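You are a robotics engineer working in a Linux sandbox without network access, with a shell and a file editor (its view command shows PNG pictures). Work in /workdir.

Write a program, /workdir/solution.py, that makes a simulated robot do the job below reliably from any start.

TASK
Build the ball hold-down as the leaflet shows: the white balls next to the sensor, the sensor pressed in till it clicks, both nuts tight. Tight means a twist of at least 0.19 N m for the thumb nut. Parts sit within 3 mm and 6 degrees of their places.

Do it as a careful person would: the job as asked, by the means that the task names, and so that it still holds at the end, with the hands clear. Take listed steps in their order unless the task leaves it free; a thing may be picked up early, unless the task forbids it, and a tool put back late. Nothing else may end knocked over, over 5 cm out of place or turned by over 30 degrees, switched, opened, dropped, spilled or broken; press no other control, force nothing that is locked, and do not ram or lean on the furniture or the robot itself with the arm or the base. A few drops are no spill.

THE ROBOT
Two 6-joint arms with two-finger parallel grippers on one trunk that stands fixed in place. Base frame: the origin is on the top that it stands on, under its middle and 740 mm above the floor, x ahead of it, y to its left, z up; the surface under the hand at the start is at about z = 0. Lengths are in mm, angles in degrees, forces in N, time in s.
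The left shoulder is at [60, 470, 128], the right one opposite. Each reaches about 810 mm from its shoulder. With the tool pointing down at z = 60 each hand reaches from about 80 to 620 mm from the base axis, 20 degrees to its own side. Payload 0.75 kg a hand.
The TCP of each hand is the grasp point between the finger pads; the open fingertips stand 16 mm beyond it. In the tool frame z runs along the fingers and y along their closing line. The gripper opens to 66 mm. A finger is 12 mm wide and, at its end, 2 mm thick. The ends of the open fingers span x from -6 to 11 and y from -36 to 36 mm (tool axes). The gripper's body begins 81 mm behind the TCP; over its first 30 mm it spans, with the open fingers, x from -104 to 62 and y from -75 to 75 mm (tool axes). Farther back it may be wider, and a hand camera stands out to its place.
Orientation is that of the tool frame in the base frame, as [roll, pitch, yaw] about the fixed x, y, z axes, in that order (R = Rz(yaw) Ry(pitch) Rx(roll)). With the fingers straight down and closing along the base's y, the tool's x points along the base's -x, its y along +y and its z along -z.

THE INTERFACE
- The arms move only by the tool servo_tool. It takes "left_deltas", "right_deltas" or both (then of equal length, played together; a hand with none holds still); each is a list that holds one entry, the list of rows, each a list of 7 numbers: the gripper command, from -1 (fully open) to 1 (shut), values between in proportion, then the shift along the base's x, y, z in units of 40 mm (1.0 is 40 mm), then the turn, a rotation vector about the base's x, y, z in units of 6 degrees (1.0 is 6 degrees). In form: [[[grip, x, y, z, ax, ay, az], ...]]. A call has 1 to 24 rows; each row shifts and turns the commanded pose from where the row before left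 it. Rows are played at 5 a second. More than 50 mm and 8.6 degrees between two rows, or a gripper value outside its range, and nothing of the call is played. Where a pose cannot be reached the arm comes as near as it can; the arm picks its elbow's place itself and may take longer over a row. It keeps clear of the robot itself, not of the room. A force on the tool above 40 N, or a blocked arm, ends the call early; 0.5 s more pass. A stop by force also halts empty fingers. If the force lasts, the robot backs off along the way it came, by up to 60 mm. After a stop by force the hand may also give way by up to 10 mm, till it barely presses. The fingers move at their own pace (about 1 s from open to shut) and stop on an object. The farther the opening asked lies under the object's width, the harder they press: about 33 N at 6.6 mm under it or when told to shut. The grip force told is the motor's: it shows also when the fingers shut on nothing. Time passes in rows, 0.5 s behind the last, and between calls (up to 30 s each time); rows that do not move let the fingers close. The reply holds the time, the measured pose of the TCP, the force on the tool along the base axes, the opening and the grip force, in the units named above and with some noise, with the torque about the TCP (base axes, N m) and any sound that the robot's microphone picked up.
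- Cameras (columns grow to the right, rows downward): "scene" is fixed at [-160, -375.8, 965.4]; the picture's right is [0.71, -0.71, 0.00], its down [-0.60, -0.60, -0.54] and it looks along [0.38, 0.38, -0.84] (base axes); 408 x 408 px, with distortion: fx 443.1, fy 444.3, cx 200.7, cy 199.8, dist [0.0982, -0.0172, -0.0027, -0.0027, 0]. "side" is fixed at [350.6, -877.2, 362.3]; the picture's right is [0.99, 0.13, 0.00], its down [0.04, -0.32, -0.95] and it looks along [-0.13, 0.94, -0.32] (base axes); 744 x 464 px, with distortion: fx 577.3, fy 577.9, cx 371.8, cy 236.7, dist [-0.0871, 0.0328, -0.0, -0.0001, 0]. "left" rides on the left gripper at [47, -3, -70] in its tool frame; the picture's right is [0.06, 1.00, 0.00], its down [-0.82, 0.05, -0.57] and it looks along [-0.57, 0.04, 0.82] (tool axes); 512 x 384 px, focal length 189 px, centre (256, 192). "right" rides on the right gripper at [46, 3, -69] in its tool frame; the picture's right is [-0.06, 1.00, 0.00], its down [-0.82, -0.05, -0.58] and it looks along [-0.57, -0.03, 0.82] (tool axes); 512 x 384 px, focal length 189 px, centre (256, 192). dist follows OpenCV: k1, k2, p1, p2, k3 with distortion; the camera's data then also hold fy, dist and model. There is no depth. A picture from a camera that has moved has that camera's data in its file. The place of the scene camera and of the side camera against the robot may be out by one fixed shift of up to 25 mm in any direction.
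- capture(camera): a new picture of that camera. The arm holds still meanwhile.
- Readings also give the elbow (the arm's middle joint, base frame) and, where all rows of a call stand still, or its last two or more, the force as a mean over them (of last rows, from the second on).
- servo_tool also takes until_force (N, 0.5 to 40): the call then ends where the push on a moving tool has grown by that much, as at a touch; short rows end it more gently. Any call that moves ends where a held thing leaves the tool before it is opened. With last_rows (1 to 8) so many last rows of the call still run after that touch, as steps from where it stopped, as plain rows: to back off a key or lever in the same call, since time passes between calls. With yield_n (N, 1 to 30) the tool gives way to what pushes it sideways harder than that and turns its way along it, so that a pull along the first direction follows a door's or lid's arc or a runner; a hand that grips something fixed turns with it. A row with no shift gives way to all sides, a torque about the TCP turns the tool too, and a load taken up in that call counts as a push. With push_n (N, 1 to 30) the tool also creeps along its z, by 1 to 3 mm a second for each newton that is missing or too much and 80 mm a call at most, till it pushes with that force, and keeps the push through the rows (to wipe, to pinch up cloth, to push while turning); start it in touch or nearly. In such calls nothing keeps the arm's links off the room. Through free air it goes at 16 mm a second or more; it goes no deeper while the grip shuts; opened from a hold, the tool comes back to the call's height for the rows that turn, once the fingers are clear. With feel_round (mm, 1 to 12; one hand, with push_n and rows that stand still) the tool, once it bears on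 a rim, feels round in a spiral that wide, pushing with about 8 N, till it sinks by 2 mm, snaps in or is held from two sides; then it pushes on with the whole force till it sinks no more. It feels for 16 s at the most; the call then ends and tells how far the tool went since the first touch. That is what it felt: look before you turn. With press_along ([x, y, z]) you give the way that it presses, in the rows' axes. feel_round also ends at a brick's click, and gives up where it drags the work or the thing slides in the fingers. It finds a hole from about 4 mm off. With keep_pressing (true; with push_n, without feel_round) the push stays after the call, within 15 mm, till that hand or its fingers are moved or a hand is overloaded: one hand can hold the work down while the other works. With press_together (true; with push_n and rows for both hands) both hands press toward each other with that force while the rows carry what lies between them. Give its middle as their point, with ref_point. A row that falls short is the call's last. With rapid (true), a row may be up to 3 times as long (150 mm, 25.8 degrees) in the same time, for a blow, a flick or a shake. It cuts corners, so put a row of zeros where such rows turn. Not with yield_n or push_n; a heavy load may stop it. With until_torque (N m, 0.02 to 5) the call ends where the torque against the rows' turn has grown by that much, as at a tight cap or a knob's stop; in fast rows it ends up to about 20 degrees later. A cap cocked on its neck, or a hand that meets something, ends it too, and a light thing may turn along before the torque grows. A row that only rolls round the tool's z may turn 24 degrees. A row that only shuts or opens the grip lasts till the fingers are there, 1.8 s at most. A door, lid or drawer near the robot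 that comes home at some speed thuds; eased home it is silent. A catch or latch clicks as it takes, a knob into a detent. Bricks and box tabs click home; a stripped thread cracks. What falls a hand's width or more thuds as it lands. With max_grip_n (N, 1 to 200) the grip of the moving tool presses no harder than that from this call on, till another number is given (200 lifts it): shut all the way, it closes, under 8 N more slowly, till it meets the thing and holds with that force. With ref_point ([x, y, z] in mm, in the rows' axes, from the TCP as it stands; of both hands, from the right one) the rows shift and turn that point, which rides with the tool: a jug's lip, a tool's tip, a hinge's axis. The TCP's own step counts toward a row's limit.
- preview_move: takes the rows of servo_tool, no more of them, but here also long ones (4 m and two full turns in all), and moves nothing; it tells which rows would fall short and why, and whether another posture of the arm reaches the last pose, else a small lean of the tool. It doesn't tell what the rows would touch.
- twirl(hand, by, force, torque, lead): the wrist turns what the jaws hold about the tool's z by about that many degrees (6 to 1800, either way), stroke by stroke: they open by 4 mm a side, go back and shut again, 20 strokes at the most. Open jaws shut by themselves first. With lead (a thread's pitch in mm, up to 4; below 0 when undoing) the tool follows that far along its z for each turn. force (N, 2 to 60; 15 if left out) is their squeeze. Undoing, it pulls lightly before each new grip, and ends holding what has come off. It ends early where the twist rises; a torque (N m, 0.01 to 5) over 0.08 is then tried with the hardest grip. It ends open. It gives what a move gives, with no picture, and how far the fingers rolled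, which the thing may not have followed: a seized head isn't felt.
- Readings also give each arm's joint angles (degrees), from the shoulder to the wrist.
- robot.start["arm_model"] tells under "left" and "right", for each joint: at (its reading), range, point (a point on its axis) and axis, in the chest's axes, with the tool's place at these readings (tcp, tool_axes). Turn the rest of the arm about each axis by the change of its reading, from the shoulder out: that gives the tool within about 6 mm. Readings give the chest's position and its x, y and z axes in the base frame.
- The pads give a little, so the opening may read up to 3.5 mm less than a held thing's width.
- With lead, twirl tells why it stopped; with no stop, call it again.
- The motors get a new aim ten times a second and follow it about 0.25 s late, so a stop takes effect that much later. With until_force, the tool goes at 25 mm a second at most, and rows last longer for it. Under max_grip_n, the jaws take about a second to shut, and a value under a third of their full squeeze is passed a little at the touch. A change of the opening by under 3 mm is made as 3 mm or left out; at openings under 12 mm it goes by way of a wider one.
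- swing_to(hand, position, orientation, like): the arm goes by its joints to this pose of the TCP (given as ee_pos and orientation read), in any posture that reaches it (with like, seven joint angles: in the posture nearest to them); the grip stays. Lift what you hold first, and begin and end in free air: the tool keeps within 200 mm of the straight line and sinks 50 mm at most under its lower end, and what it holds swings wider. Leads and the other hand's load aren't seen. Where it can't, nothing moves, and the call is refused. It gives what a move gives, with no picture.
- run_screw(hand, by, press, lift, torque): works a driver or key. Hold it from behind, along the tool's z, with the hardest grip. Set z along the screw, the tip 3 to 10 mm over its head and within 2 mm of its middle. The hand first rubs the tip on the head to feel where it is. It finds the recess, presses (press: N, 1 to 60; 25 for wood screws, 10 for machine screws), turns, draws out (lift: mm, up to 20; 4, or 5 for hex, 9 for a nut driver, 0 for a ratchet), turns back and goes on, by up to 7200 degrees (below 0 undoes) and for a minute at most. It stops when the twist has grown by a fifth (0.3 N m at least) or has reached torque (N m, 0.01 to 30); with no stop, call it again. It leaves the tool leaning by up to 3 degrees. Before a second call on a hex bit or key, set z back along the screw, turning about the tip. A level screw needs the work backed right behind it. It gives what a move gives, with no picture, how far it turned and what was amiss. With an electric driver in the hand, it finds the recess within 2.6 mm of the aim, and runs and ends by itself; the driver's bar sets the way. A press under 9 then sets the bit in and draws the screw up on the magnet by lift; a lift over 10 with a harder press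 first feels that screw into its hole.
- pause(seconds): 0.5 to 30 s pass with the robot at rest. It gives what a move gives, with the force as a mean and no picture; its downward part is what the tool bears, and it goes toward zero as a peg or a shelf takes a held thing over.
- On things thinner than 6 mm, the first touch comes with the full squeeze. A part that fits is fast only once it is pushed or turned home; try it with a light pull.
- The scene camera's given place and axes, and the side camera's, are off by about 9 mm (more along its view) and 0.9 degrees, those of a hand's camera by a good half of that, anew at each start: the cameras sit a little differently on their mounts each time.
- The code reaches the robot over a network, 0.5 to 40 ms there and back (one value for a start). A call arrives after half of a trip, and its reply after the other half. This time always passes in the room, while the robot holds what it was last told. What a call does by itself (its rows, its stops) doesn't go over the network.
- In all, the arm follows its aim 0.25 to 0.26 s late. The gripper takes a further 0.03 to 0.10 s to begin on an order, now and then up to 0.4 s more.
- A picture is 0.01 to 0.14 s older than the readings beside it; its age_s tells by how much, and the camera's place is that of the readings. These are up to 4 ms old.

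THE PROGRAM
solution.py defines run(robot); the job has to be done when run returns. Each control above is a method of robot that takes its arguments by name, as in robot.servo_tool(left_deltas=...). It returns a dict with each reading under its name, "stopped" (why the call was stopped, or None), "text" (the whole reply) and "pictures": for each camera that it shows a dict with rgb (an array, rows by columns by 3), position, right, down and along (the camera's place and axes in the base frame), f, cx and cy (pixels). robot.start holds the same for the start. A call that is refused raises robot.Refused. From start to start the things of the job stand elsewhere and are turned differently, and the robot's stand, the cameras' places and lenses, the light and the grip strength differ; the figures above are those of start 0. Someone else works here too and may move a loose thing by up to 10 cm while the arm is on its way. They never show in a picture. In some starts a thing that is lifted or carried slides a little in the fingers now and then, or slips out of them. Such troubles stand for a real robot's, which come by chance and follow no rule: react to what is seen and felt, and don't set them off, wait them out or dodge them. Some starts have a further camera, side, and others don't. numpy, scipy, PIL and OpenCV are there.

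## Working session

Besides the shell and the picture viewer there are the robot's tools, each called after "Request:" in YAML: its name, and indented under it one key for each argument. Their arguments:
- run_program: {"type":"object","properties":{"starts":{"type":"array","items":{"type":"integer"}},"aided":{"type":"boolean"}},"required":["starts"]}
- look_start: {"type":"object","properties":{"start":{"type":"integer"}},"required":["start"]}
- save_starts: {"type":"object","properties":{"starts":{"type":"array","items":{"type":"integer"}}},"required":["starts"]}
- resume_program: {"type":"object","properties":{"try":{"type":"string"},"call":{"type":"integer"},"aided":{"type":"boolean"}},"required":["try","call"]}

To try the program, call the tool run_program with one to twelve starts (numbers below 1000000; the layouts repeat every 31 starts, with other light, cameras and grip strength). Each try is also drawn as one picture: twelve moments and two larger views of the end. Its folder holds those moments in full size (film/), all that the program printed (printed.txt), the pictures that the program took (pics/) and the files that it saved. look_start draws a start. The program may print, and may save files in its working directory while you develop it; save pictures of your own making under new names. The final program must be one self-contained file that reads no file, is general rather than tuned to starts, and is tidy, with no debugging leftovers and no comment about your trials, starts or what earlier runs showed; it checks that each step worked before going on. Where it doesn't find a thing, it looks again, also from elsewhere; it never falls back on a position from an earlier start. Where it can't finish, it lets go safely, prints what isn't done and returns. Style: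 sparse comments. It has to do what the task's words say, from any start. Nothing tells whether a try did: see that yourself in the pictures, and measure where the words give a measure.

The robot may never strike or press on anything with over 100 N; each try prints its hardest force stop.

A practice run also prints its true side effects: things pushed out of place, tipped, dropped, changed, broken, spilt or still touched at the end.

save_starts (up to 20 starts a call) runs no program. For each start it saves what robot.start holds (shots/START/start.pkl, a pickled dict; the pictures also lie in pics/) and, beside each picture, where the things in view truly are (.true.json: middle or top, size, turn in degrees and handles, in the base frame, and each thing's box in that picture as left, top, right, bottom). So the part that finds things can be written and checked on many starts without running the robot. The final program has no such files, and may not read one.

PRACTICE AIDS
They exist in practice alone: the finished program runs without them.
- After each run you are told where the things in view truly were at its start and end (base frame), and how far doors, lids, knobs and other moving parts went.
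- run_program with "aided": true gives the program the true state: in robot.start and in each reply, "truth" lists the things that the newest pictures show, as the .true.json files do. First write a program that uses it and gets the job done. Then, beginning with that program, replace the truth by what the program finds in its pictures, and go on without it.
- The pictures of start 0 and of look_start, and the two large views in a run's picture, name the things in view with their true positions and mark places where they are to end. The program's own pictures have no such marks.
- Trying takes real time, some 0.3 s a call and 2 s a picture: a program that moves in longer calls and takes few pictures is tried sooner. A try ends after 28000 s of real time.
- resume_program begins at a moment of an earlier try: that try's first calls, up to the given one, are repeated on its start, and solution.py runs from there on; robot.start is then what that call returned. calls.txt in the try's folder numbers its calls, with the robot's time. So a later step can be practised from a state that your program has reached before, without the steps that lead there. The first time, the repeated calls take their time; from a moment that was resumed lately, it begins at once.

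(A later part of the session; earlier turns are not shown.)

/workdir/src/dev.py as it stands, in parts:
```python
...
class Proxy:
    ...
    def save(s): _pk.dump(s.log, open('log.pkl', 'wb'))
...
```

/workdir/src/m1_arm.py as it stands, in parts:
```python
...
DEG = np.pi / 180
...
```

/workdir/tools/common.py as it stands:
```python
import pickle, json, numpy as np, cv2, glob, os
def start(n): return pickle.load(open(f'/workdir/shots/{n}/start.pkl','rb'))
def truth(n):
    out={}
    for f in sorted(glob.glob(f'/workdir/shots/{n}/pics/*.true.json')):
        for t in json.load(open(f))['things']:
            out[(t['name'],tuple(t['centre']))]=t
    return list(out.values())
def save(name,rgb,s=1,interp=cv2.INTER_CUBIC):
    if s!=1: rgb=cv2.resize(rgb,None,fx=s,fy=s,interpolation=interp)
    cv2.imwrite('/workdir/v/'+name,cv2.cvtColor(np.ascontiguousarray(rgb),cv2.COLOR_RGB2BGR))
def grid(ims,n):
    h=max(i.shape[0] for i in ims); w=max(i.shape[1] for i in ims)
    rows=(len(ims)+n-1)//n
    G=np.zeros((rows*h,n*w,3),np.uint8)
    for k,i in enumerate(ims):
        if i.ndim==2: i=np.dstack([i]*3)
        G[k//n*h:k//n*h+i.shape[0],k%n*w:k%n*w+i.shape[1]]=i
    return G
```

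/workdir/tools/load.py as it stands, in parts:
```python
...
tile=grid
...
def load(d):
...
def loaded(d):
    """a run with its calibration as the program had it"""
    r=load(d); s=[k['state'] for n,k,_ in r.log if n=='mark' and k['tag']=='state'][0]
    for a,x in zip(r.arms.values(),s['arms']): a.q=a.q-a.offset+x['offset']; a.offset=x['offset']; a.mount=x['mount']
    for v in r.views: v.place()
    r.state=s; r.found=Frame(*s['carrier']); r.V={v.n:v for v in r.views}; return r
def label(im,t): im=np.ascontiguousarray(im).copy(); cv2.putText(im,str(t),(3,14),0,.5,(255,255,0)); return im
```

Request:
run_program:
  starts: [13,29]

```text
start 13: the program ran to its end; ended at 346 s after 235 calls; force stops 0; side effects: none; picture: runs/014_start13/film.png
truly, at the start (base frame, mm): ball carrier middle [260.0, 45.0, 31.0], turned -90.0 degrees; ball cup middle [124.0, 37.0, 11.0], turned -167.0 degrees; ball cup middle [261.0, 264.0, 11.0], turned -23.0 degrees; ball cup middle [369.0, 176.0, 11.0], turned 147.0 degrees; ball cup middle [69.0, 152.0, 11.0], turned -33.0 degrees; ball cup middle [145.0, 241.0, 11.0], turned 18.0 degrees; ball cup middle [258.0, 348.0, 11.0], turned -23.0 degrees; steel ball middle [209.0, -196.0, 25.0], turned -135.0 degrees; steel ball middle [99.0, -104.0, 13.0], turned -56.0 degrees; steel ball middle [205.0, -265.0, 25.0], turned 16.0 degrees; steel ball middle [50.0, -175.0, 13.0], turned -48.0 degrees; nylon ball middle [152.0, -65.0, 13.0], turned 74.0 degrees; nylon ball middle [117.0, -216.0, 13.0], turned -40.0 degrees; ball cover middle [392.0, 418.0, 14.0], turned -65.0 degrees; thumb nut middle [401.0, 17.0, 7.0], turned -162.0 degrees; thumb nut middle [320.0, -259.0, 7.0], turned 88.0 degrees
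truly, at the end (base frame, mm): ball carrier middle [260.0, 45.0, 31.0], turned -90.0 degrees; ball cup middle [233.0, 65.0, 25.0], turned -122.0 degrees; ball cup middle [287.0, 119.0, 25.0], turned -15.0 degrees; ball cup middle [233.0, 118.0, 25.0], turned 102.0 degrees; ball cup middle [287.0, 65.0, 25.0], turned -41.0 degrees; ball cup middle [233.0, 11.0, 25.0], turned 9.0 degrees; ball cup middle [287.0, 11.0, 25.0], turned 29.0 degrees; steel ball middle [233.0, 65.0, 23.0], turned -114.0 degrees; steel ball middle [287.0, 65.0, 23.0], turned -58.0 degrees; steel ball middle [233.0, 118.0, 23.0], turned 19.0 degrees; steel ball middle [287.0, 119.0, 23.0], turned -61.0 degrees; nylon ball middle [287.0, 11.0, 23.0], turned 74.0 degrees; nylon ball middle [233.0, 11.0, 23.0], turned -19.0 degrees; ball cover middle [392.0, 418.0, 14.0], turned -65.0 degrees; thumb nut middle [401.0, 17.0, 7.0], turned -162.0 degrees; thumb nut middle [320.0, -259.0, 7.0], turned 88.0 degrees
cal 21 [1.3 1.7 1.9]
  in [-0.3  0.4  7.8] [ -0.3   0.5 -10.7] [-0.2 -1.3 10.5]
  in [-0.3  0.4  6.2] [  0.2   0.4 -10.9] [0.5 2.3 7.8]
  in [-0.2 -0.2  6.3] [  0.2  -0.6 -10.3] [-2.3  3.4 10.3]
  in [-0.8  0.2  4.4] [ 0.6 -1.  -2.2] [-3.4  5.9 15.8]
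  in [-0.6  0.7  6.4] [ 0.3 -0.4 -7.9] [-1.   0.9 13.2]
  in [ 1.  -0.   6.2] [ 0.3 -0.3 -9.3] [-0.8  2.5 11.8]
  in [0.8 0.2 7.5] [-0.1 -0.3 -9.6] [-0.2  4.9 12.6]
  at [ 0.3 -0.1  1.4]
  at [-0.9  0.4  2.6]
  at [1.7 1.4 4.2]
  at [ 0.8 -0.6  1.5]
  at [-0.   1.1  0.3]
  at [ 0.3 -0.4  0.9]

start 29: the program ran to its end; ended at 353 s after 234 calls; force stops 0; side effects: none; picture: runs/014_start29/film.png
truly, at the start (base frame, mm): ball carrier middle [298.0, 12.0, 31.0], turned -69.0 degrees; ball cup middle [94.0, 75.0, 11.0], turned -105.0 degrees; ball cup middle [117.0, -96.0, 11.0], turned 33.0 degrees; ball cup middle [236.0, 200.0, 11.0], turned -109.0 degrees; ball cup middle [212.0, 424.0, 11.0], turned -54.0 degrees; ball cup middle [540.0, 135.0, 11.0], turned -130.0 degrees; ball cup middle [447.0, 110.0, 11.0], turned -42.0 degrees; steel ball middle [290.0, -270.0, 22.0], turned -90.0 degrees; steel ball middle [178.0, -158.0, 13.0], turned 85.0 degrees; steel ball middle [296.0, -334.0, 25.0], turned 148.0 degrees; steel ball middle [126.0, -256.0, 13.0], turned -11.0 degrees; nylon ball middle [422.0, -111.0, 13.0], turned -97.0 degrees; nylon ball middle [174.0, -232.0, 13.0], turned -177.0 degrees; ball cover middle [390.0, 271.0, 14.0], turned -87.0 degrees; thumb nut middle [394.0, -208.0, 7.0], turned 150.0 degrees; thumb nut middle [433.0, -334.0, 7.0], turned -120.0 degrees
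truly, at the end (base frame, mm): ball carrier middle [298.0, 11.0, 31.0], turned -69.0 degrees; ball cup middle [266.0, 20.0, 25.0], turned -76.0 degrees; ball cup middle [336.0, -11.0, 25.0], turned 26.0 degrees; ball cup middle [297.0, 90.0, 25.0], turned -110.0 degrees; ball cup middle [317.0, 39.0, 25.0], turned -64.0 degrees; ball cup middle [285.0, -30.0, 25.0], turned 134.0 degrees; ball cup middle [247.0, 71.0, 25.0], turned 32.0 degrees; steel ball middle [317.0, 39.0, 23.0], turned -115.0 degrees; steel ball middle [266.0, 20.0, 23.0], turned 65.0 degrees; steel ball middle [297.0, 90.0, 23.0], turned -132.0 degrees; steel ball middle [247.0, 71.0, 23.0], turned 35.0 degrees; nylon ball middle [285.0, -30.0, 23.0], turned -150.0 degrees; nylon ball middle [336.0, -11.0, 23.0], turned -117.0 degrees; ball cover middle [390.0, 271.0, 14.0], turned -87.0 degrees; thumb nut middle [394.0, -208.0, 7.0], turned 150.0 degrees; thumb nut middle [433.0, -334.0, 7.0], turned -120.0 degrees
cal 19 [1.8 2.3 2.7]
  in [ 0.2 -0.1  7.3] [  0.5   0.6 -10.7] [-2.2 -6.1  7.8]
  in [ 0.2 -0.4  5.3] [ 0.1 -0.1 -9.2] [ 0.4 -1.5 10.3]
  in [-0.2  0.5  5.9] [ 1.  -0.4 -8.9] [-0.8  2.9 10.3]
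  in [-0.5  0.2  6.3] [ 0.5 -0.2 -7.8] [-0.1  1.  11.2]
  in [-0.9 -0.2  5.7] [  0.6  -0.7 -10.6] [-1.1  0.  10.9]
  in [-0.2  0.2  6.4] [ 1.2 -0.4 -7.2] [-1.7  0.6 11.4]
  at [0.9 0.5 4.9]
  at [-1.3  0.6  0.1]
  at [-0.2  0.2 -1.4]
  at [-0.3 -0.  -1.4]
  at [0.3 0.1 0.2]
  at [-1.3 -0.2 -1. ]
```

```bash
cd /workdir
cat > tools/ck.py <<'E'
# usage: ck.py RUN [index of mark with a state, default last] -> src/ck.py
import sys,pickle,base64,zlib
L=pickle.load(open(f'/workdir/runs/{sys.argv[1]}/log.pkl','rb')); M=[k for n,k,_ in L if n=='mark' and 'state' in k]
k=M[int(sys.argv[2]) if len(sys.argv)>2 else -1]
open('/workdir/src/ck.py','w').write('import base64, zlib\nSTATE = _pk.loads(zlib.decompress(base64.b64decode(%r)))\nCALL0 = %d\n'%(base64.b64encode(zlib.compress(pickle.dumps(k['state']))).decode(),k['n']))
print([(m['tag'],m.get('kind'),m['n']) for m in M],'-> call',k['n'])
E
python tools/ck.py 014_start13; tail -3 runs/014_start13/calls.txt; cat src/m7_job.py | sed -n 1,30p
cd tools; cat > a.py <<'E'
from load import *
r=loaded('014_start13')
P=[k for n,k,_ in r.log if n=='mark' and k['tag']=='plate']
for k in P: print(k['n'],k['x'][:3].round(1),(k['x'][3:]/DEG).round(1),round(k['support'],2),k['matched'])
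save('a.png',tile([label(r.V[n].rgb,n) for n in (P[3]['n'],P[4]['n'],P[8]['n'],r.views[-1].n)],2),1.3)
E
python a.py
```

```text
[('state', None, 48), ('fetched', 'cup', 54), ('fetched', 'cup', 69), ('fetched', 'cup', 84), ('fetched', 'cup', 99), ('fetched', 'cup', 120), ('fetched', 'cup', 134), ('fetched', 'steel', 152), ('fetched', 'steel', 167), ('fetched', 'steel', 183), ('fetched', 'steel', 201), ('fetched', 'white', 215), ('fetched', 'white', 228), ('state', None, 235)] -> call 235
233 344.6 s servo_tool
234 345.9 s servo_tool
235 345.9 s capture


# ---------------------------------------------------------------- the job

CUP_SEAT = HOLES + 5 * UP
BALL_SEAT = HOLES


def locate_carrier(view, carrier, fitted, held=None):
    """The carrier as this picture shows it: a function from its frame to the base frame, and the fit."""
    cups = [thing for thing in fitted if thing.kind == "cup"]
    empty = [i for i, hole in enumerate(HOLES) if all(norm((cup.p - hole)[:2]) > 5 for cup in cups)]
    parts = [PLATE[0]] + [PLATE[1 + i] for i in empty] + [cup.world(OUTLINES["cup"][0]) for cup in cups]
    features = [(view.light, .06)] + [(-view.light, .06)] * len(empty) + [(-view.red, .05)] * len(cups)
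    usable = None
    if held:
        p, R = view.tool
        usable = outside_of(view.project(p + held.world(BULK.get(held.kind, lattice(*[[-11, 11]] * 3))) @ R.T), 5)

    def placed(x):
        R = turn(2, carrier.yaw) @ exp_rot(x[3:])
        return lambda X: carrier.origin + x[:3] + X @ R.T

    fit = fit_outlines(view, lambda x: [view.project(placed(x)(part)) for part in parts], features,
                       [4, 4, 1.5, .006, .006, .03], (10, 6, 3, 2, 1.5), usable)
    return placed(fit.x), fit


class Job(Hands):

57 [-0.7  0.1 -0.5] [-0.3  0.2  0.1] 0.98 [173.  21.  30.  14.  15.  63.  98.]
72 [ 0.  -0.2 -1.1] [ 0.1 -0.3 -0. ] 0.98 [154.   0.   0. 107.   1.  31.  85.]
87 [ 0.2  0.2 -0.6] [-0.2 -0.2 -0. ] 0.92 [166. 101.   9.   6.   0.  45.  10.]
102 [ 0.3  0.6 -1.4] [-0.6 -0.1 -0.1] 0.76 [94. 58.  7.  0. 76. 73. 11.]
109 [ 0.2  0.4 -1.2] [-0.2 -0.   0.1] 0.75 [90. 57. 18. 15. 65. 62. 19.]
123 [ 0.1 -0.  -1.7] [ 0.8 -0.6 -0.3] 0.72 [145.   0.  19.  84.  17. 108.   5.]
137 [-0.6  0.1 -1. ] [0.1 0.  0. ] 0.75 [182.  15.   4.   6.  78.   0.  41.]
155 [ 0.1 -0.2 -1.5] [ 0.5 -0.8 -0.3] 0.68 [125.  89.   7.  87.   6.  34.  15.]
170 [-0.8 -0.2 -0.8] [-0.1  0.4  0.2] 0.8 [133.  35.  70.   0.  77.  49.   9.]
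186 [-0.8  0.3 -0.6] [-0.2 -0.   0.2] 0.8 [102.  70.   0.  20.   0. 127.  39.]
204 [-0.4 -0.4 -0.5] [ 0.1 -0.1  0.1] 0.85 [113.   0.   0.  69.   0.  61. 120.]
218 [-0.7 -0.3 -0.8] [-0.3  0.2  0.2] 0.76 [157.   5.  96.   0.  40.  12.   0.]
231 [-1.  -0.1 -0.6] [-0.2  0.1  0.1] 0.9 [205.  28.  36.   0.  82.   0.  37.]
```

View /workdir/v/a.png

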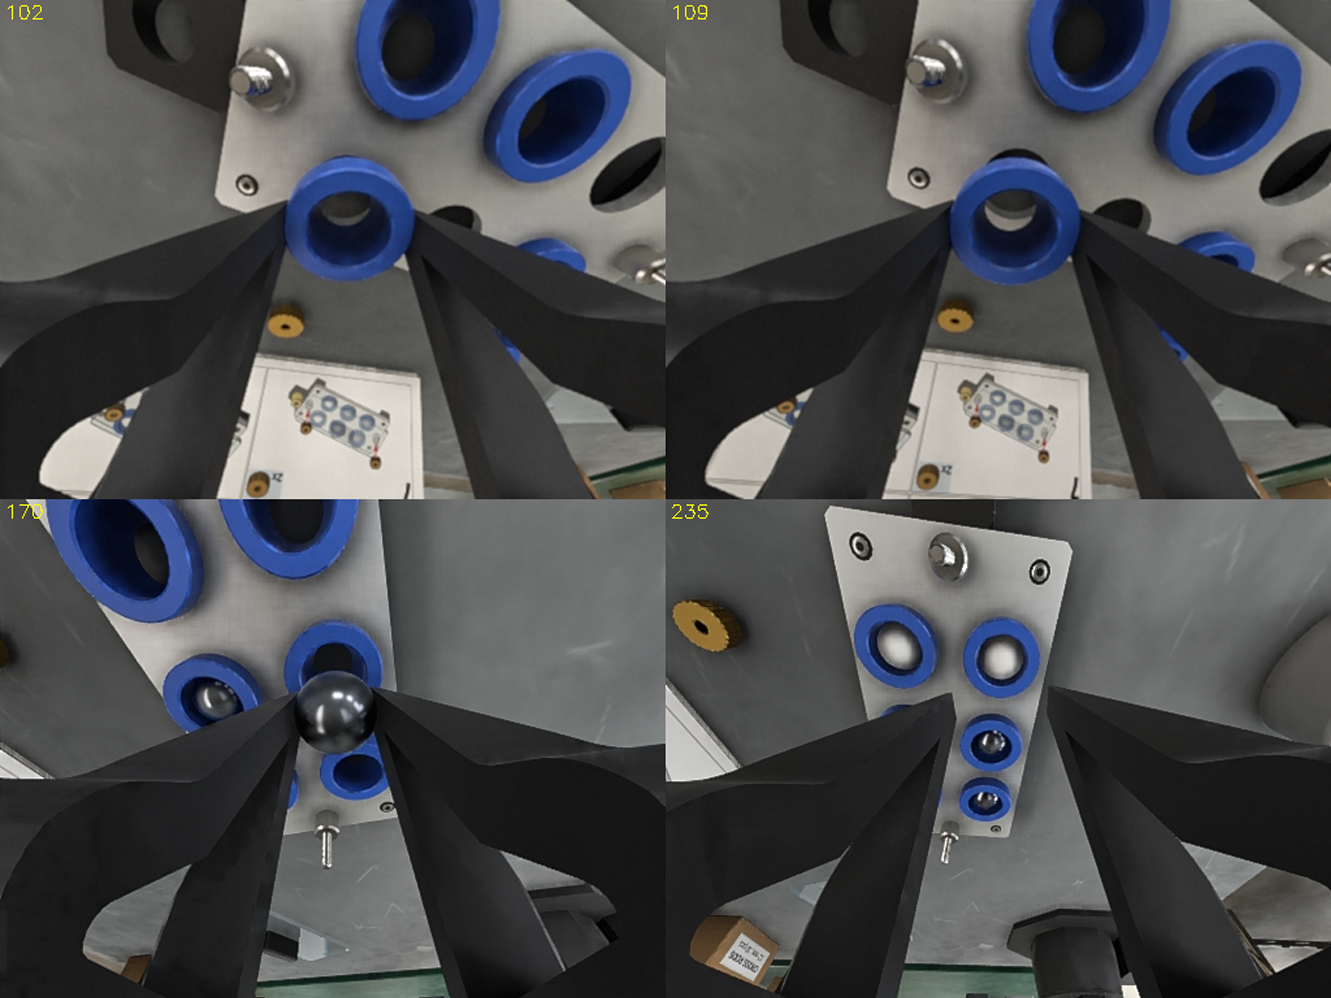

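```bash
cd /workdir && cat build.sh && wc -l src/* && cat src/m1_arm.py
```

```text
#!/bin/bash
# usage: build.sh [tail files]; no args = final program (lines ending in #dev are dropped)
cd /workdir/src
if [ $# = 0 ]; then cat m[0-9]_*.py | grep -v '#dev$' > ../solution.py; else cat m[0-9]_*.py dev.py "$@" > ../solution.py; fi
python -m py_compile ../solution.py && wc -l ../solution.py
    3 src/ck.py
   33 src/dev.py
  253 src/m1_arm.py
  306 src/m2_view.py
  216 src/m3_parts.py
  150 src/m4_plan.py
   77 src/m5_setup.py
  218 src/m6_handle.py
  113 src/m7_job.py
    6 src/x1.py
   27 src/x2.py
 1402 total
"""Builds the ball hold-down: cups, steel balls, white balls, sensor, cover, nuts.

Lengths are in mm and angles in radians. Both arms are first calibrated on the
carrier; after that, every pose is a true pose in the base frame.
"""
from dataclasses import dataclass
from functools import lru_cache
from itertools import product

import cv2
import numpy as np
from scipy.ndimage import map_coordinates
from scipy.optimize import least_squares
from scipy.spatial import cKDTree
from scipy.spatial.transform import Rotation

DEG = np.pi / 180
UP = np.array([0., 0., 1.])


class Trouble(Exception):
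    """A step did not work out."""


# ---------------------------------------------------------------- geometry

def turn(axis, angle):
    angle = np.asarray(angle, float)
    i, j = (axis + 1) % 3, (axis + 2) % 3
    R = np.zeros(angle.shape + (3, 3))
    R[..., axis, axis] = 1
    R[..., i, i] = R[..., j, j] = np.cos(angle)
    R[..., j, i] = np.sin(angle)
    R[..., i, j] = -R[..., j, i]
    return R


def exp_rot(w):
    return cv2.Rodrigues(np.asarray(w, float))[0]


def log_rot(R):
    return Rotation.from_matrix(R).as_rotvec()


def flip(R):
    return np.swapaxes(R, -1, -2)


def wrap(angle):
    return (angle + np.pi) % (2 * np.pi) - np.pi


def norm(v):
    return np.linalg.norm(v, axis=-1)


def at(xy, z):
    return np.array([xy[0], xy[1], z], float)


def ring(radius, z=0., count=24):
    a = np.arange(count) * 2 * np.pi / count
    return np.c_[radius * np.cos(a), radius * np.sin(a), np.full(count, float(z))]


def lattice(*axes):
    return np.stack(np.meshgrid(*axes, indexing="ij"), -1).reshape(-1, len(axes)).astype(float)


def attitude(yaw, tilt=0., side=0.):
    """Fingers down, the camera looking along yaw; tilt swings the fingers that way."""
    return turn(2, yaw) @ turn(0, side) @ turn(1, -np.asarray(tilt)) @ np.diag([-1., 1., -1.])


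# ---------------------------------------------------------------- arms

FINGERTIP = 16.
OPEN = 66.
FRICTION = np.array([[.27, .19, .52, .13, .1, .33], [0, .48, 0, 0, 0, 0]]) * DEG
SAG = np.array([[0, .3, .52, 0, 0, 0], [0, .8, 0, 0, 0, 0]]) * DEG
TOOL_IN_WRIST = np.array([[0., 0., 1.], [0., 1., 0.], [-1., 0., 0.]])


class Arm:
    """One arm. q holds the true joint angles (readings plus offsets), meant those that its command stands for."""

    def __init__(self, robot, name):
        self.robot, self.name = robot, name
        model = robot.start["arm_model"][name]
        points = np.array(model["point"], float)
        self.side = np.sign(points[1, 1])
        self.shoulder = points[1] + robot.start["chest position"]
        self.upper = norm(points[3] - points[1])
        self.fore = norm(points[5] - points[3])
        self.hand = norm(np.array(model["tcp"]) - points[5])
        self.crank = np.arccos((points[3, 2] - points[1, 2]) / self.upper) - model["at"][1] * DEG
        self.limits = np.delete(model["range"], 2, 0) * DEG + [4 * DEG, -4 * DEG]
        self.limits[2] = self.crank + 13 * DEG, 150 * DEG
        self.offset = np.zeros(6)
        self.slack = np.zeros(6)
        self.opening = OPEN
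        self.note(robot.start)
        self.meant = self.q

        picture = robot.start["pictures"][name]
        p, R = self.pose()
        self.drawn_mount = np.array([47.3, -2.83 * self.side, -70.]), R.T @ camera_axes(picture)
        self.camera_bias = picture["position"] - p - R @ self.drawn_mount[0]
        self.mount = self.drawn_mount

    def fk(self, q):
        q = np.moveaxis(np.asarray(q, float), -1, 0)
        waist = turn(2, q[0])
        upper = waist @ turn(1, q[1] + self.crank)
        fore = waist @ turn(1, q[1] + q[2] - np.pi / 2)
        hand = fore @ turn(0, q[3]) @ turn(1, q[4]) @ turn(0, q[5])
        p = self.shoulder + self.upper * upper[..., 2] + self.fore * fore[..., 0] + self.hand * hand[..., 0]
        return p, hand @ TOOL_IN_WRIST

    def ik(self, p, R):
        w = p - self.hand * R[..., 2] - self.shoulder
        waist = np.arctan2(w[..., 1], w[..., 0])
        cosine = (norm(w) ** 2 - self.upper ** 2 - self.fore ** 2) / (2 * self.upper * self.fore)
        bend = np.arccos(np.clip(cosine, -1, 1))
        lean = np.arctan2(norm(w[..., :2]), w[..., 2]) - np.arctan2(
            self.fore * np.sin(bend), self.upper + self.fore * np.cos(bend))
        M = flip(turn(2, waist) @ turn(1, lean + bend - np.pi / 2)) @ R @ TOOL_IN_WRIST.T
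        return np.stack([waist, lean - self.crank, bend + self.crank, np.arctan2(M[..., 1, 0], -M[..., 2, 0]),
                         np.arccos(np.clip(M[..., 0, 0], -1, 1)), np.arctan2(M[..., 0, 1], M[..., 0, 2])], -1)

    def allowed(self, q):
        reading = q - self.offset
        inside = ((reading > self.limits[:, 0]) & (reading < self.limits[:, 1])).all(-1)
        return inside & (q[..., 2] > self.crank + 8 * DEG) & (abs(q[..., 3]) < 80 * DEG) & (q[..., 4] > 15 * DEG)

    def pose(self):
        return self.fk(self.q)

    def bearing(self, p):
        return np.arctan2(p[1] - self.shoulder[1], p[0] - self.shoulder[0])

    def note(self, reply):
        self.reply = reply
        R = Rotation.from_euler("xyz", reply[self.name + "_orientation"], degrees=True).as_matrix()
        self.q = self.ik(np.array(reply[self.name + "_ee_pos"], float), R) + self.offset
        self.width = reply[self.name + "_gripper_width"]
        self.force = np.array(reply[self.name + "_wrist_force"], float)

    def recalibrate(self, x):
        self.q, self.meant = self.q - self.offset + x[:6], self.meant - self.offset + x[:6]
        self.offset = x[:6].copy()
        self.mount = self.drawn_mount[0] + x[6:9], self.drawn_mount[1] @ exp_rot(x[9:12])

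    def by_load(self, table, q):
        load = np.sin(q[..., 1] + self.crank) + .6 * np.sin(q[..., 1] + q[..., 2])
        return table[0] + table[1] * load[..., None]

    def send(self, aims, **options):
        """Plays the steps between the given commanded joint angles. Tells whether they all ran."""
        aims = np.array(aims)
        p, R = self.fk(aims - self.offset - self.by_load(SAG, aims))
        steps = np.c_[np.diff(p, axis=0) / 40, log_rot(R[1:] @ flip(R[:-1])) / (6 * DEG)]
        rows = np.c_[np.full(len(steps), 1 - 2 * self.opening / OPEN), steps].tolist()
        for i in range(0, len(rows), 24):
            self.note(self.robot.servo_tool(**{self.name + "_deltas": [rows[i:i + 24]]}, **options))
            if self.reply["stopped"] or "out of reach" in self.reply["text"]:
                self.rebase()
                return False
        return True

    def rebase(self):
        self.meant, self.slack = self.q, np.zeros(6)

    def follow(self, path, touching=False, **options):
        """Runs through joint angles, leading each joint by the play that its friction gives it.

        In free air, the next move makes up for most of what this one falls short by.
        """
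        aims, last, slack = [self.meant + self.slack], self.meant, self.slack
        for q, band in zip(path, self.by_load(FRICTION, np.array(path))):
            moving = abs(q - last) > .03 * DEG
            slack = np.where(moving, np.sign(q - last) * band, slack)
            last = np.where(moving, q, last)
            aims.append(last + slack)
        if not self.send(aims + aims[-1:], **options):
            return False
        self.slack = slack
        self.meant = last if touching else self.q - np.clip(.4 * (self.q - last), -.3 * DEG, .3 * DEG)
        return True

    def paced(self, path, pace=36.):
        """Spaces a dense path into rows that start and end gently."""
        p, R = self.fk(path)
        cost = np.maximum(norm(np.diff(p, axis=0)) / pace, norm(log_rot(R[1:] @ flip(R[:-1]))) / (min(6.5, pace / 2) * DEG))
        length = np.r_[0, np.cumsum(cost + 1e-9)]
        count = int(np.ceil(length[-1] + (1 if length[-1] > .5 else 0)))
        speed = np.minimum(1, np.minimum(np.arange(count) + 1, count - np.arange(count)) / 2)
        marks = np.cumsum(speed) / speed.sum() * length[-1]
        return np.array([np.interp(marks, length, path[:, j]) for j in range(6)]).T

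    def straight(self, start, p, R=None):
        p0, R0 = self.fk(start)
        w = np.zeros(3) if R is None else log_rot(R @ R0.T)
        t = np.linspace(0, 1, 16)[:, None]
        path = self.ik(p0 + t * (p - p0), Rotation.from_rotvec(t * w).as_matrix() @ R0)
        path[:, 5] = np.unwrap(path[:, 5])
        return path

    def line(self, p, R=None, pace=25., **options):
        return self.follow(self.paced(self.straight(self.meant, p, R), pace), **options)

    def point(self, local):
        p, R = self.pose()
        return p + R @ local

    def reach(self, p, R, tolerance=2., pace=25.):
        """Goes straight to a pose and corrects what the joints fall short by. Tells whether it got near."""
        free = self.line(p, R, pace)
        for _ in range(3):
            if not free or norm(self.pose()[0] - p) < tolerance:
                break
            free = self.follow([self.ik(p, R)])
        return free and norm(self.pose()[0] - p) < tolerance + 3

    def swung(self, q, local, target):
        """The joint angles with which the wrist alone brings a point of the tool over the target."""
        p, R = self.fk(q + np.vstack([np.zeros(6), np.eye(6)[3:5] * 1e-3]))
        spots = (p + R @ local)[:, :2]
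        return q + np.r_[0, 0, 0, np.linalg.solve((spots[1:] - spots[0]).T * 1e3, target[:2] - spots[0]), 0]

    def aim(self, local, target, tolerance=.7):
        for _ in range(5):
            if norm((self.point(local) - target)[:2]) < tolerance:
                break
            self.follow([np.r_[self.meant[:3], self.swung(self.q, local, target)[3:5], self.meant[5]]])

    def grip(self, opening, **options):
        self.opening = opening
        self.send([self.q] * 2, **options)

    def view_of(self, picture):
        R = camera_axes(picture) @ self.drawn_mount[1].T
        reading = self.ik(picture["position"] - self.camera_bias - R @ self.drawn_mount[0], R)
        return View(picture, self, reading)

    def capture(self):
        return self.view_of(self.robot.capture(camera=self.name)["pictures"][self.name])


def camera_axes(picture):
    return Rotation.from_matrix(np.array([picture["right"], picture["down"], picture["along"]]).T).as_matrix()
```

```bash
cd /workdir && cat src/m6_handle.py src/m7_job.py
```

```text
# ---------------------------------------------------------------- picking up and putting down

YAWS = np.arange(-180, 180, 10) * DEG
BOTH_WAYS = np.array([0, np.pi])
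HOVER = 50.
WIDTH = {"cup": 39.7, "steel": 25., "white": 25., "nut": 25.7, "sensor": 25.8, "cover": 12.}
TIPS_BELOW = {"cup": 5.5, "steel": 6., "white": 6., "nut": 4., "sensor": 7., "cover": 8.}
BULK = {"cup": np.vstack([ring(20, 5, 12), ring(20, -5, 12), ring(15.5, -17, 12)]),
        "nut": ring(13, -7, 8), "sensor": np.vstack([ring(13, 10, 8), ring(13, -10, 8), ring(9, -28, 6)]),
        "cover": np.vstack([rectangle(106, 42, -15), rectangle(80, 20, -15), rectangle(50, 1, -15)])}


class Slipped(Trouble):
    """The part is not in the hand."""


@dataclass
class Goal:
    """Where a part's origin is to go, and the yaws that it may have there."""
    p: np.ndarray
    ignore: tuple
    yaws: np.ndarray = None
    tilts: tuple = (0, 10, 20, 30, -12)
    lying: bool = False
    place: np.ndarray = None


@dataclass
class Plan:
    cost: float
    arm: Arm = None
    thing: Thing = None
    goal: Goal = None
    seat: np.ndarray = None
    pick: np.ndarray = None
    places: np.ndarray = None


def seat_for(kind, tilt):
    """Where in the tool's frame a part's origin is gripped."""
    lean = np.sin(tilt)
    x = 0. if kind == "nut" and not tilt else 3 + 4 * lean
    return np.array([x, 0, FINGERTIP - (TIPS_BELOW[kind] - (5.5 - 4 * abs(lean)) * abs(lean)) / np.cos(tilt)])


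def fan(yaws, tilts):
    return attitude(*lattice(np.atleast_1d(yaws), np.atleast_1d(tilts)).T)


def styles(thing, goal):
    """Ways to carry a part to a goal: its seat in the hand, the attitudes for picking, those for placing."""
    kind = thing.kind
    if kind in BALLS:
        tilts = np.array([0, 15, 30, 42, -15]) * DEG
        yield seat_for(kind, 0.), fan(YAWS[::2], tilts), fan(YAWS[::2], tilts)
    elif thing.upright:
        for tilt in np.array(goal.tilts) * DEG:
            picks = thing.yaw + BOTH_WAYS if kind == "cover" else YAWS
            yield seat_for(kind, tilt), fan(picks, tilt), fan(YAWS if goal.yaws is None else goal.yaws, tilt)
    elif goal.lying:
        for way, tilt in lattice(BOTH_WAYS, np.array([0, 20, -20]) * DEG):
            yield seat_for(kind, tilt), fan(thing.yaw + way, tilt), fan(goal.yaws + way, tilt)
    else:
        for way, tilt in [(0, t * DEG) for t in (40, 45, 50, 55)] + [(np.pi, -t * DEG) for t in (45, 40, 35)]:
            yield seat_for(kind, 0.), fan(thing.yaw + way, tilt), fan(YAWS, tilt - np.sign(tilt) * np.pi / 2)


class Hands(Bench):
    """Carries parts about. held is the part in the busy arm's hand, with its pose in the tool's frame."""
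    held = None

    def stance(self, arm, p, attitudes, seat, opening, ignore):
        """The cost and the attitude of the best way to have the seat at p."""
        heights = np.array([0, 12, HOVER])[:, None, None] * UP
        q = arm.ik(p - attitudes @ seat + heights, np.broadcast_to(attitudes, (3,) + attitudes.shape))
        possible = arm.allowed(q).all(0)
        if not possible.any():
            return np.inf, None
        q, attitudes = q[:, possible], attitudes[possible]
        clear = self.room.clearance(arm, q, gripper_cloud(opening), ignore).min(0)
        tilt = np.arccos(np.clip(-attitudes[:, 2, 2], -1, 1)) / DEG
        stretch = np.maximum(25 - (q[-1, :, 2] - arm.crank) / DEG, 0)
        cost = .15 * tilt + 30 / np.maximum(clear, .1) + .25 * stretch + 2 * abs(q[0, :, 3]) + .6 * abs(q[0, :, 5]) ** 2
        cost[clear < 1] = np.inf
        return cost.min(), attitudes[cost.argmin()]

    def pick_stance(self, arm, thing, attitudes, seat):
        ignore = (thing, "table", "tray") if thing.kind in BALLS and thing.p[2] > 18 else (thing, "table")
        return self.stance(arm, thing.p, attitudes, seat, WIDTH[thing.kind] + 13, ignore)

    def place_stance(self, arm, kind, goal, attitudes, seat):
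        return self.stance(arm, goal.p, attitudes, seat, WIDTH[kind] + 7, goal.ignore)

    def best_plan(self, things, goals, arms=None):
        best, known = Plan(np.inf), {}
        for arm, thing in product(arms or self.arms, things):
            for i, goal in enumerate(goals):
                for j, (seat, picks, places) in enumerate(styles(thing, goal)):
                    key = arm, i, j, thing.upright, thing.kind == "cover" and thing
                    if key not in known:
                        known[key] = self.place_stance(arm, thing.kind, goal, places, seat)[0]
                    cost = known[key] + 2 * (arm is not self.busy) + 3 * (thing.trust < 2)
                    if cost < best.cost:
                        key = arm, thing, j
                        if key not in known:
                            known[key] = self.pick_stance(arm, thing, picks, seat)
                        if cost + known[key][0] < best.cost:
                            best = Plan(cost + known[key][0], arm, thing, goal, seat, known[key][1], places)
        return best

    def check_hold(self):
        if abs(self.busy.width - WIDTH[self.held.kind] + 1.5) > 4:
            raise Slipped("the %s is not in the hand" % self.held.kind)

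    def pick(self, plan):
        """Looks at the part from above, then takes it."""
        arm, thing, R = plan.arm, plan.thing, plan.pick
        opening = WIDTH[thing.kind] + 13
        arm.opening = OPEN
        expected = thing.p, thing.yaw
        view = self.look_from(arm, arm.ik(thing.p - R @ plan.seat + HOVER * UP, R))
        self.room.update(view)
        close, fit = fit_standing(view, thing, (8, 5, 3, 2, 1.5), 5 if thing.kind in BALLS else 2.5)
        if thing not in self.room.things or fit.support < .5 or norm((close.p - expected[0])[:2]) > 14:
            raise Trouble("the %s is not where it was seen" % thing.kind)
        if thing.kind == "cover" or not thing.upright:
            R = turn(2, wrap(close.yaw - expected[1])) @ R
        if not np.isfinite(self.pick_stance(arm, thing, R[None], plan.seat)[0]):
            raise Trouble("no room to grip the %s" % thing.kind)
        p = close.p - R @ plan.seat
        arm.opening = opening
        arm.reach(p + (thing.posts()[0][2] - thing.p[2] + 12) * UP, R, 3.)
        if arm.reach(p, R, 1.8):
            there = arm.pose()
            arm.grip(0.)
            self.held = Thing(thing.kind, plan.seat.copy(), there[1].T @ close.R)
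            self.held.p[[0, 2]] = ((close.p - there[0]) @ there[1])[[0, 2]]
            self.room.things.remove(thing)
        arm.line(p + HOVER * UP, R)
        if not self.held:
            raise Trouble("the fingers did not get down to the %s" % thing.kind)
        self.check_hold()

    def carry(self, plan, height=HOVER):
        """Brings the held part over its goal, and gives the tool's attitude for it."""
        arm, held = plan.arm, self.held
        cost, R = self.place_stance(arm, held.kind, plan.goal, plan.places, held.p)
        if not np.isfinite(cost):
            raise Trouble("no room to put the %s down" % held.kind)
        bulk = held.world(BULK.get(held.kind, lattice(*[[-8, 8]] * 3)))
        self.travel(arm, arm.ik(plan.goal.p - R @ held.p + height * UP, R), bulk)
        self.check_hold()
        return R

    def let_go(self, spare=7.):
        arm = self.busy
        arm.grip(WIDTH[self.held.kind] + spare)
        self.held = None
        p, R = arm.pose()
        arm.line(p + HOVER * UP, R)

    def set_down(self, plan):
        arm, R = plan.arm, self.carry(plan)
        p = plan.goal.p - R @ self.held.p
        arm.reach(p + 9 * UP, R, 3.)
        arm.line(p - 4 * UP, R, 5., touching=True)
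        self.check_hold()
        thing = Thing(self.held.kind, plan.goal.p, R @ self.held.R, trust=2)
        thing.R = turn(2, thing.yaw) @ (np.eye(3) if thing.upright else LYING)
        self.let_go(14.)
        self.room.things.append(thing)

    def free_spots(self, kind, near, ignore=None):
        """Places with room for a part, the roomiest and nearest first."""
        X = lattice(np.arange(110, 471, 30), np.arange(-420, 421, 30), [HEIGHT[kind]])
        room = self.room.distance(X[:, None] * [1, 1, 0] + 8 * UP, (ignore, "table"))
        wanted = 120 if kind == "cover" else 42
        cost = norm(X - near) / 60 + 300 / np.maximum(room - wanted + 12, 1)
        return X[room > wanted][np.argsort(cost[room > wanted])]

    def staging(self, thing, goals):
        """A plan that puts a part down where, or turned so that, it can be taken to one of the goals."""
        best = Plan(np.inf)
        spots = self.free_spots(thing.kind, (thing.p + 2 * goals[0].p) / 3 if thing.upright else thing.p, thing)
        for count, spot in enumerate(spots[:60]):
            for yaw in YAWS[18::3] if thing.kind == "cover" else [0.]:
                first = self.best_plan([thing], [Goal(spot, ("table",), yaw + BOTH_WAYS if thing.kind == "cover" else None)])
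                if first.cost < best.cost:
                    first.cost += self.best_plan([Thing(thing.kind, spot, turn(2, yaw), trust=2)], goals).cost
                    best = min(best, first, key=lambda plan: plan.cost)
            if best.arm and count >= 5:
                break
        if not best.arm and not thing.upright:
            for spot in spots[:8]:
                yaws = self.arms[int(spot[1] < 0)].bearing(spot) + np.array([-115, 115]) * DEG
                plan = self.best_plan([thing], [Goal(at(spot, 13), ("table",), yaws, lying=True)])
                best = min(best, plan, key=lambda plan: plan.cost)
        return best

    def fetch(self, kind, goals):
        """Ends with a part of this kind in a hand that can take it to one of the goals. Gives that plan."""
        for _ in range(4):
            things = [thing for thing in self.room.things if thing.kind == kind]
            if not things:
                raise Trouble("no %s is in sight" % kind)
            plan = self.best_plan([thing for thing in things if thing.upright], goals)
            if plan.arm:
                self.pick(plan)
                return plan
            plan = min((self.staging(thing, goals) for thing in things), key=lambda plan: plan.cost)
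            if not plan.arm:
                break
            print("  relay", kind, plan.arm.name, plan.thing.p, plan.goal.p, plan.goal.lying)  #dev
            self.pick(plan)
            self.set_down(plan)
        raise Trouble("the %s cannot be brought to its place" % kind)


# ---------------------------------------------------------------- the job

CUP_SEAT = HOLES + 5 * UP
BALL_SEAT = HOLES


def locate_carrier(view, carrier, fitted, held=None):
    """The carrier as this picture shows it: a function from its frame to the base frame, and the fit."""
    cups = [thing for thing in fitted if thing.kind == "cup"]
    empty = [i for i, hole in enumerate(HOLES) if all(norm((cup.p - hole)[:2]) > 5 for cup in cups)]
    parts = [PLATE[0]] + [PLATE[1 + i] for i in empty] + [cup.world(OUTLINES["cup"][0]) for cup in cups]
    features = [(view.light, .06)] + [(-view.light, .06)] * len(empty) + [(-view.red, .05)] * len(cups)
    usable = None
    if held:
        p, R = view.tool
        usable = outside_of(view.project(p + held.world(BULK.get(held.kind, lattice(*[[-11, 11]] * 3))) @ R.T), 5)

    def placed(x):
        R = turn(2, carrier.yaw) @ exp_rot(x[3:])
        return lambda X: carrier.origin + x[:3] + X @ R.T

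    fit = fit_outlines(view, lambda x: [view.project(placed(x)(part)) for part in parts], features,
                       [4, 4, 1.5, .006, .006, .03], (10, 6, 3, 2, 1.5), usable)
    return placed(fit.x), fit


class Job(Hands):

    def seen_in_hand(self, view):
        p, R = view.tool
        held = Thing(self.held.kind, p + R @ self.held.p, R @ self.held.R)
        thing, fit = fit_thing(view, held, lambda x: (held.p + R @ x[:3], exp_rot(R[:, 1] * x[3]) @ held.R),
                               [2.5, 1, 1.5, .05], (10, 6, 3, 2, 1.5))
        mark("hand", x=fit.x, support=fit.support, held=vars(self.held))  #dev
        if fit.support > .5:
            self.held = Thing(held.kind, (thing.p - p) @ R, R.T @ thing.R)

    def take_aim(self, plan, R, height):
        """Looks at the carrier and the held part from just above the goal. Gives the carrier as seen."""
        arm = plan.arm
        arm.reach(plan.goal.p - R @ self.held.p + height * UP, R, 4.)
        view = arm.capture()
        self.check_hold()
        world, fit = locate_carrier(view, self.room.carrier, self.room.fitted, self.held)
        mark("plate", x=fit.x, support=fit.support, matched=fit.matched)  #dev
        if fit.support < .5:
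            print("  poor plate fit", fit.support, fit.x)  #dev
        self.seen_in_hand(view)
        return world

    def insert(self, arm, R, foot, mouth, offset, depth):
        """Tips the held part so that one edge of its foot dips into a hole, slides it to the wall and rights it."""
        axis = (R @ self.held.R)[:, 2]
        R = exp_rot(R[:, 1] * (np.cross(axis, UP) @ R[:, 1])) @ R
        high = np.cross(R[:, 1], UP)
        high *= np.sign(high @ (mouth - arm.shoulder))
        tipped = exp_rot(np.cross(high, UP) * 8 * DEG) @ R
        start = mouth + offset * high
        arm.reach(start + 6 * UP - tipped @ foot, tipped, 2.5)
        arm.aim(foot, start, 1.)
        e0 = arm.point(foot) - start
        path = [arm.meant]
        shift = at(start - arm.point(foot), 0) * 0
        for p, attitude_there, pace in ((start - 3 * UP, tipped, 3.), (mouth - offset * high - 6 * UP, tipped, 3.),
                                        (mouth - 9 * UP, R, 4.), (mouth - (depth + 2) * UP, R, 4.)):
            path += list(arm.paced(arm.straight(path[-1], p - attitude_there @ foot, attitude_there), pace))
        arm.follow(path[1:], touching=True)
        print("  in", e0, arm.point(foot) - mouth, arm.force)  #dev
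        return (mouth - arm.point(foot))[2] > .55 * depth

    def fit_cup(self, plan):
        arm, R = plan.arm, self.carry(plan)
        for _ in range(4):
            mouth = self.take_aim(plan, R, 26.)(plan.goal.place * [1, 1, 0])
            if self.insert(arm, R, self.held.world([0, 0, -17]), mouth, 2.5, 12.):
                self.let_go()
                arm.capture()
                return
        raise Trouble("the cup does not go in")

    def fit_ball(self, plan):
        arm, R = plan.arm, self.carry(plan)
        mouth = self.take_aim(plan, R, 16.)(self.room.carrier.local(plan.goal.p))
        arm.reach(mouth - R @ self.held.p, R, 2.)
        print("  at", arm.point(self.held.p) - mouth)  #dev
        self.check_hold()
        self.let_go()
        arm.capture()

    def fill(self, kind, places, install, rise=0., **wishes):
        for _ in range(len(places) + 8):
            free = [place for place in places
                    if not any(thing.kind == kind and norm(thing.p - place) < 1 for thing in self.room.fitted)]
            if not free:
                return
            try:
                plan = self.fetch(kind, [Goal(self.room.carrier.world(place) + rise * UP, place=place, **wishes) for place in free])
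                mark("fetched", kind=kind, arm=plan.arm.name, place=plan.goal.place, state=dump_state(self))  #dev
                install(plan)
                self.room.fitted.append(Thing(kind, plan.goal.place, np.eye(3)))
            except Trouble as trouble:
                print(trouble)
                if self.held:
                    self.let_go()

    def cups(self):
        self.fill("cup", CUP_SEAT, self.fit_cup, ignore=("plate",))

    def balls(self):
        self.fill("steel", BALL_SEAT[:4], self.fit_ball, 19., ignore=("plate", "fitted"))
        self.fill("white", BALL_SEAT[4:], self.fit_ball, 19., ignore=("plate", "fitted"))
```

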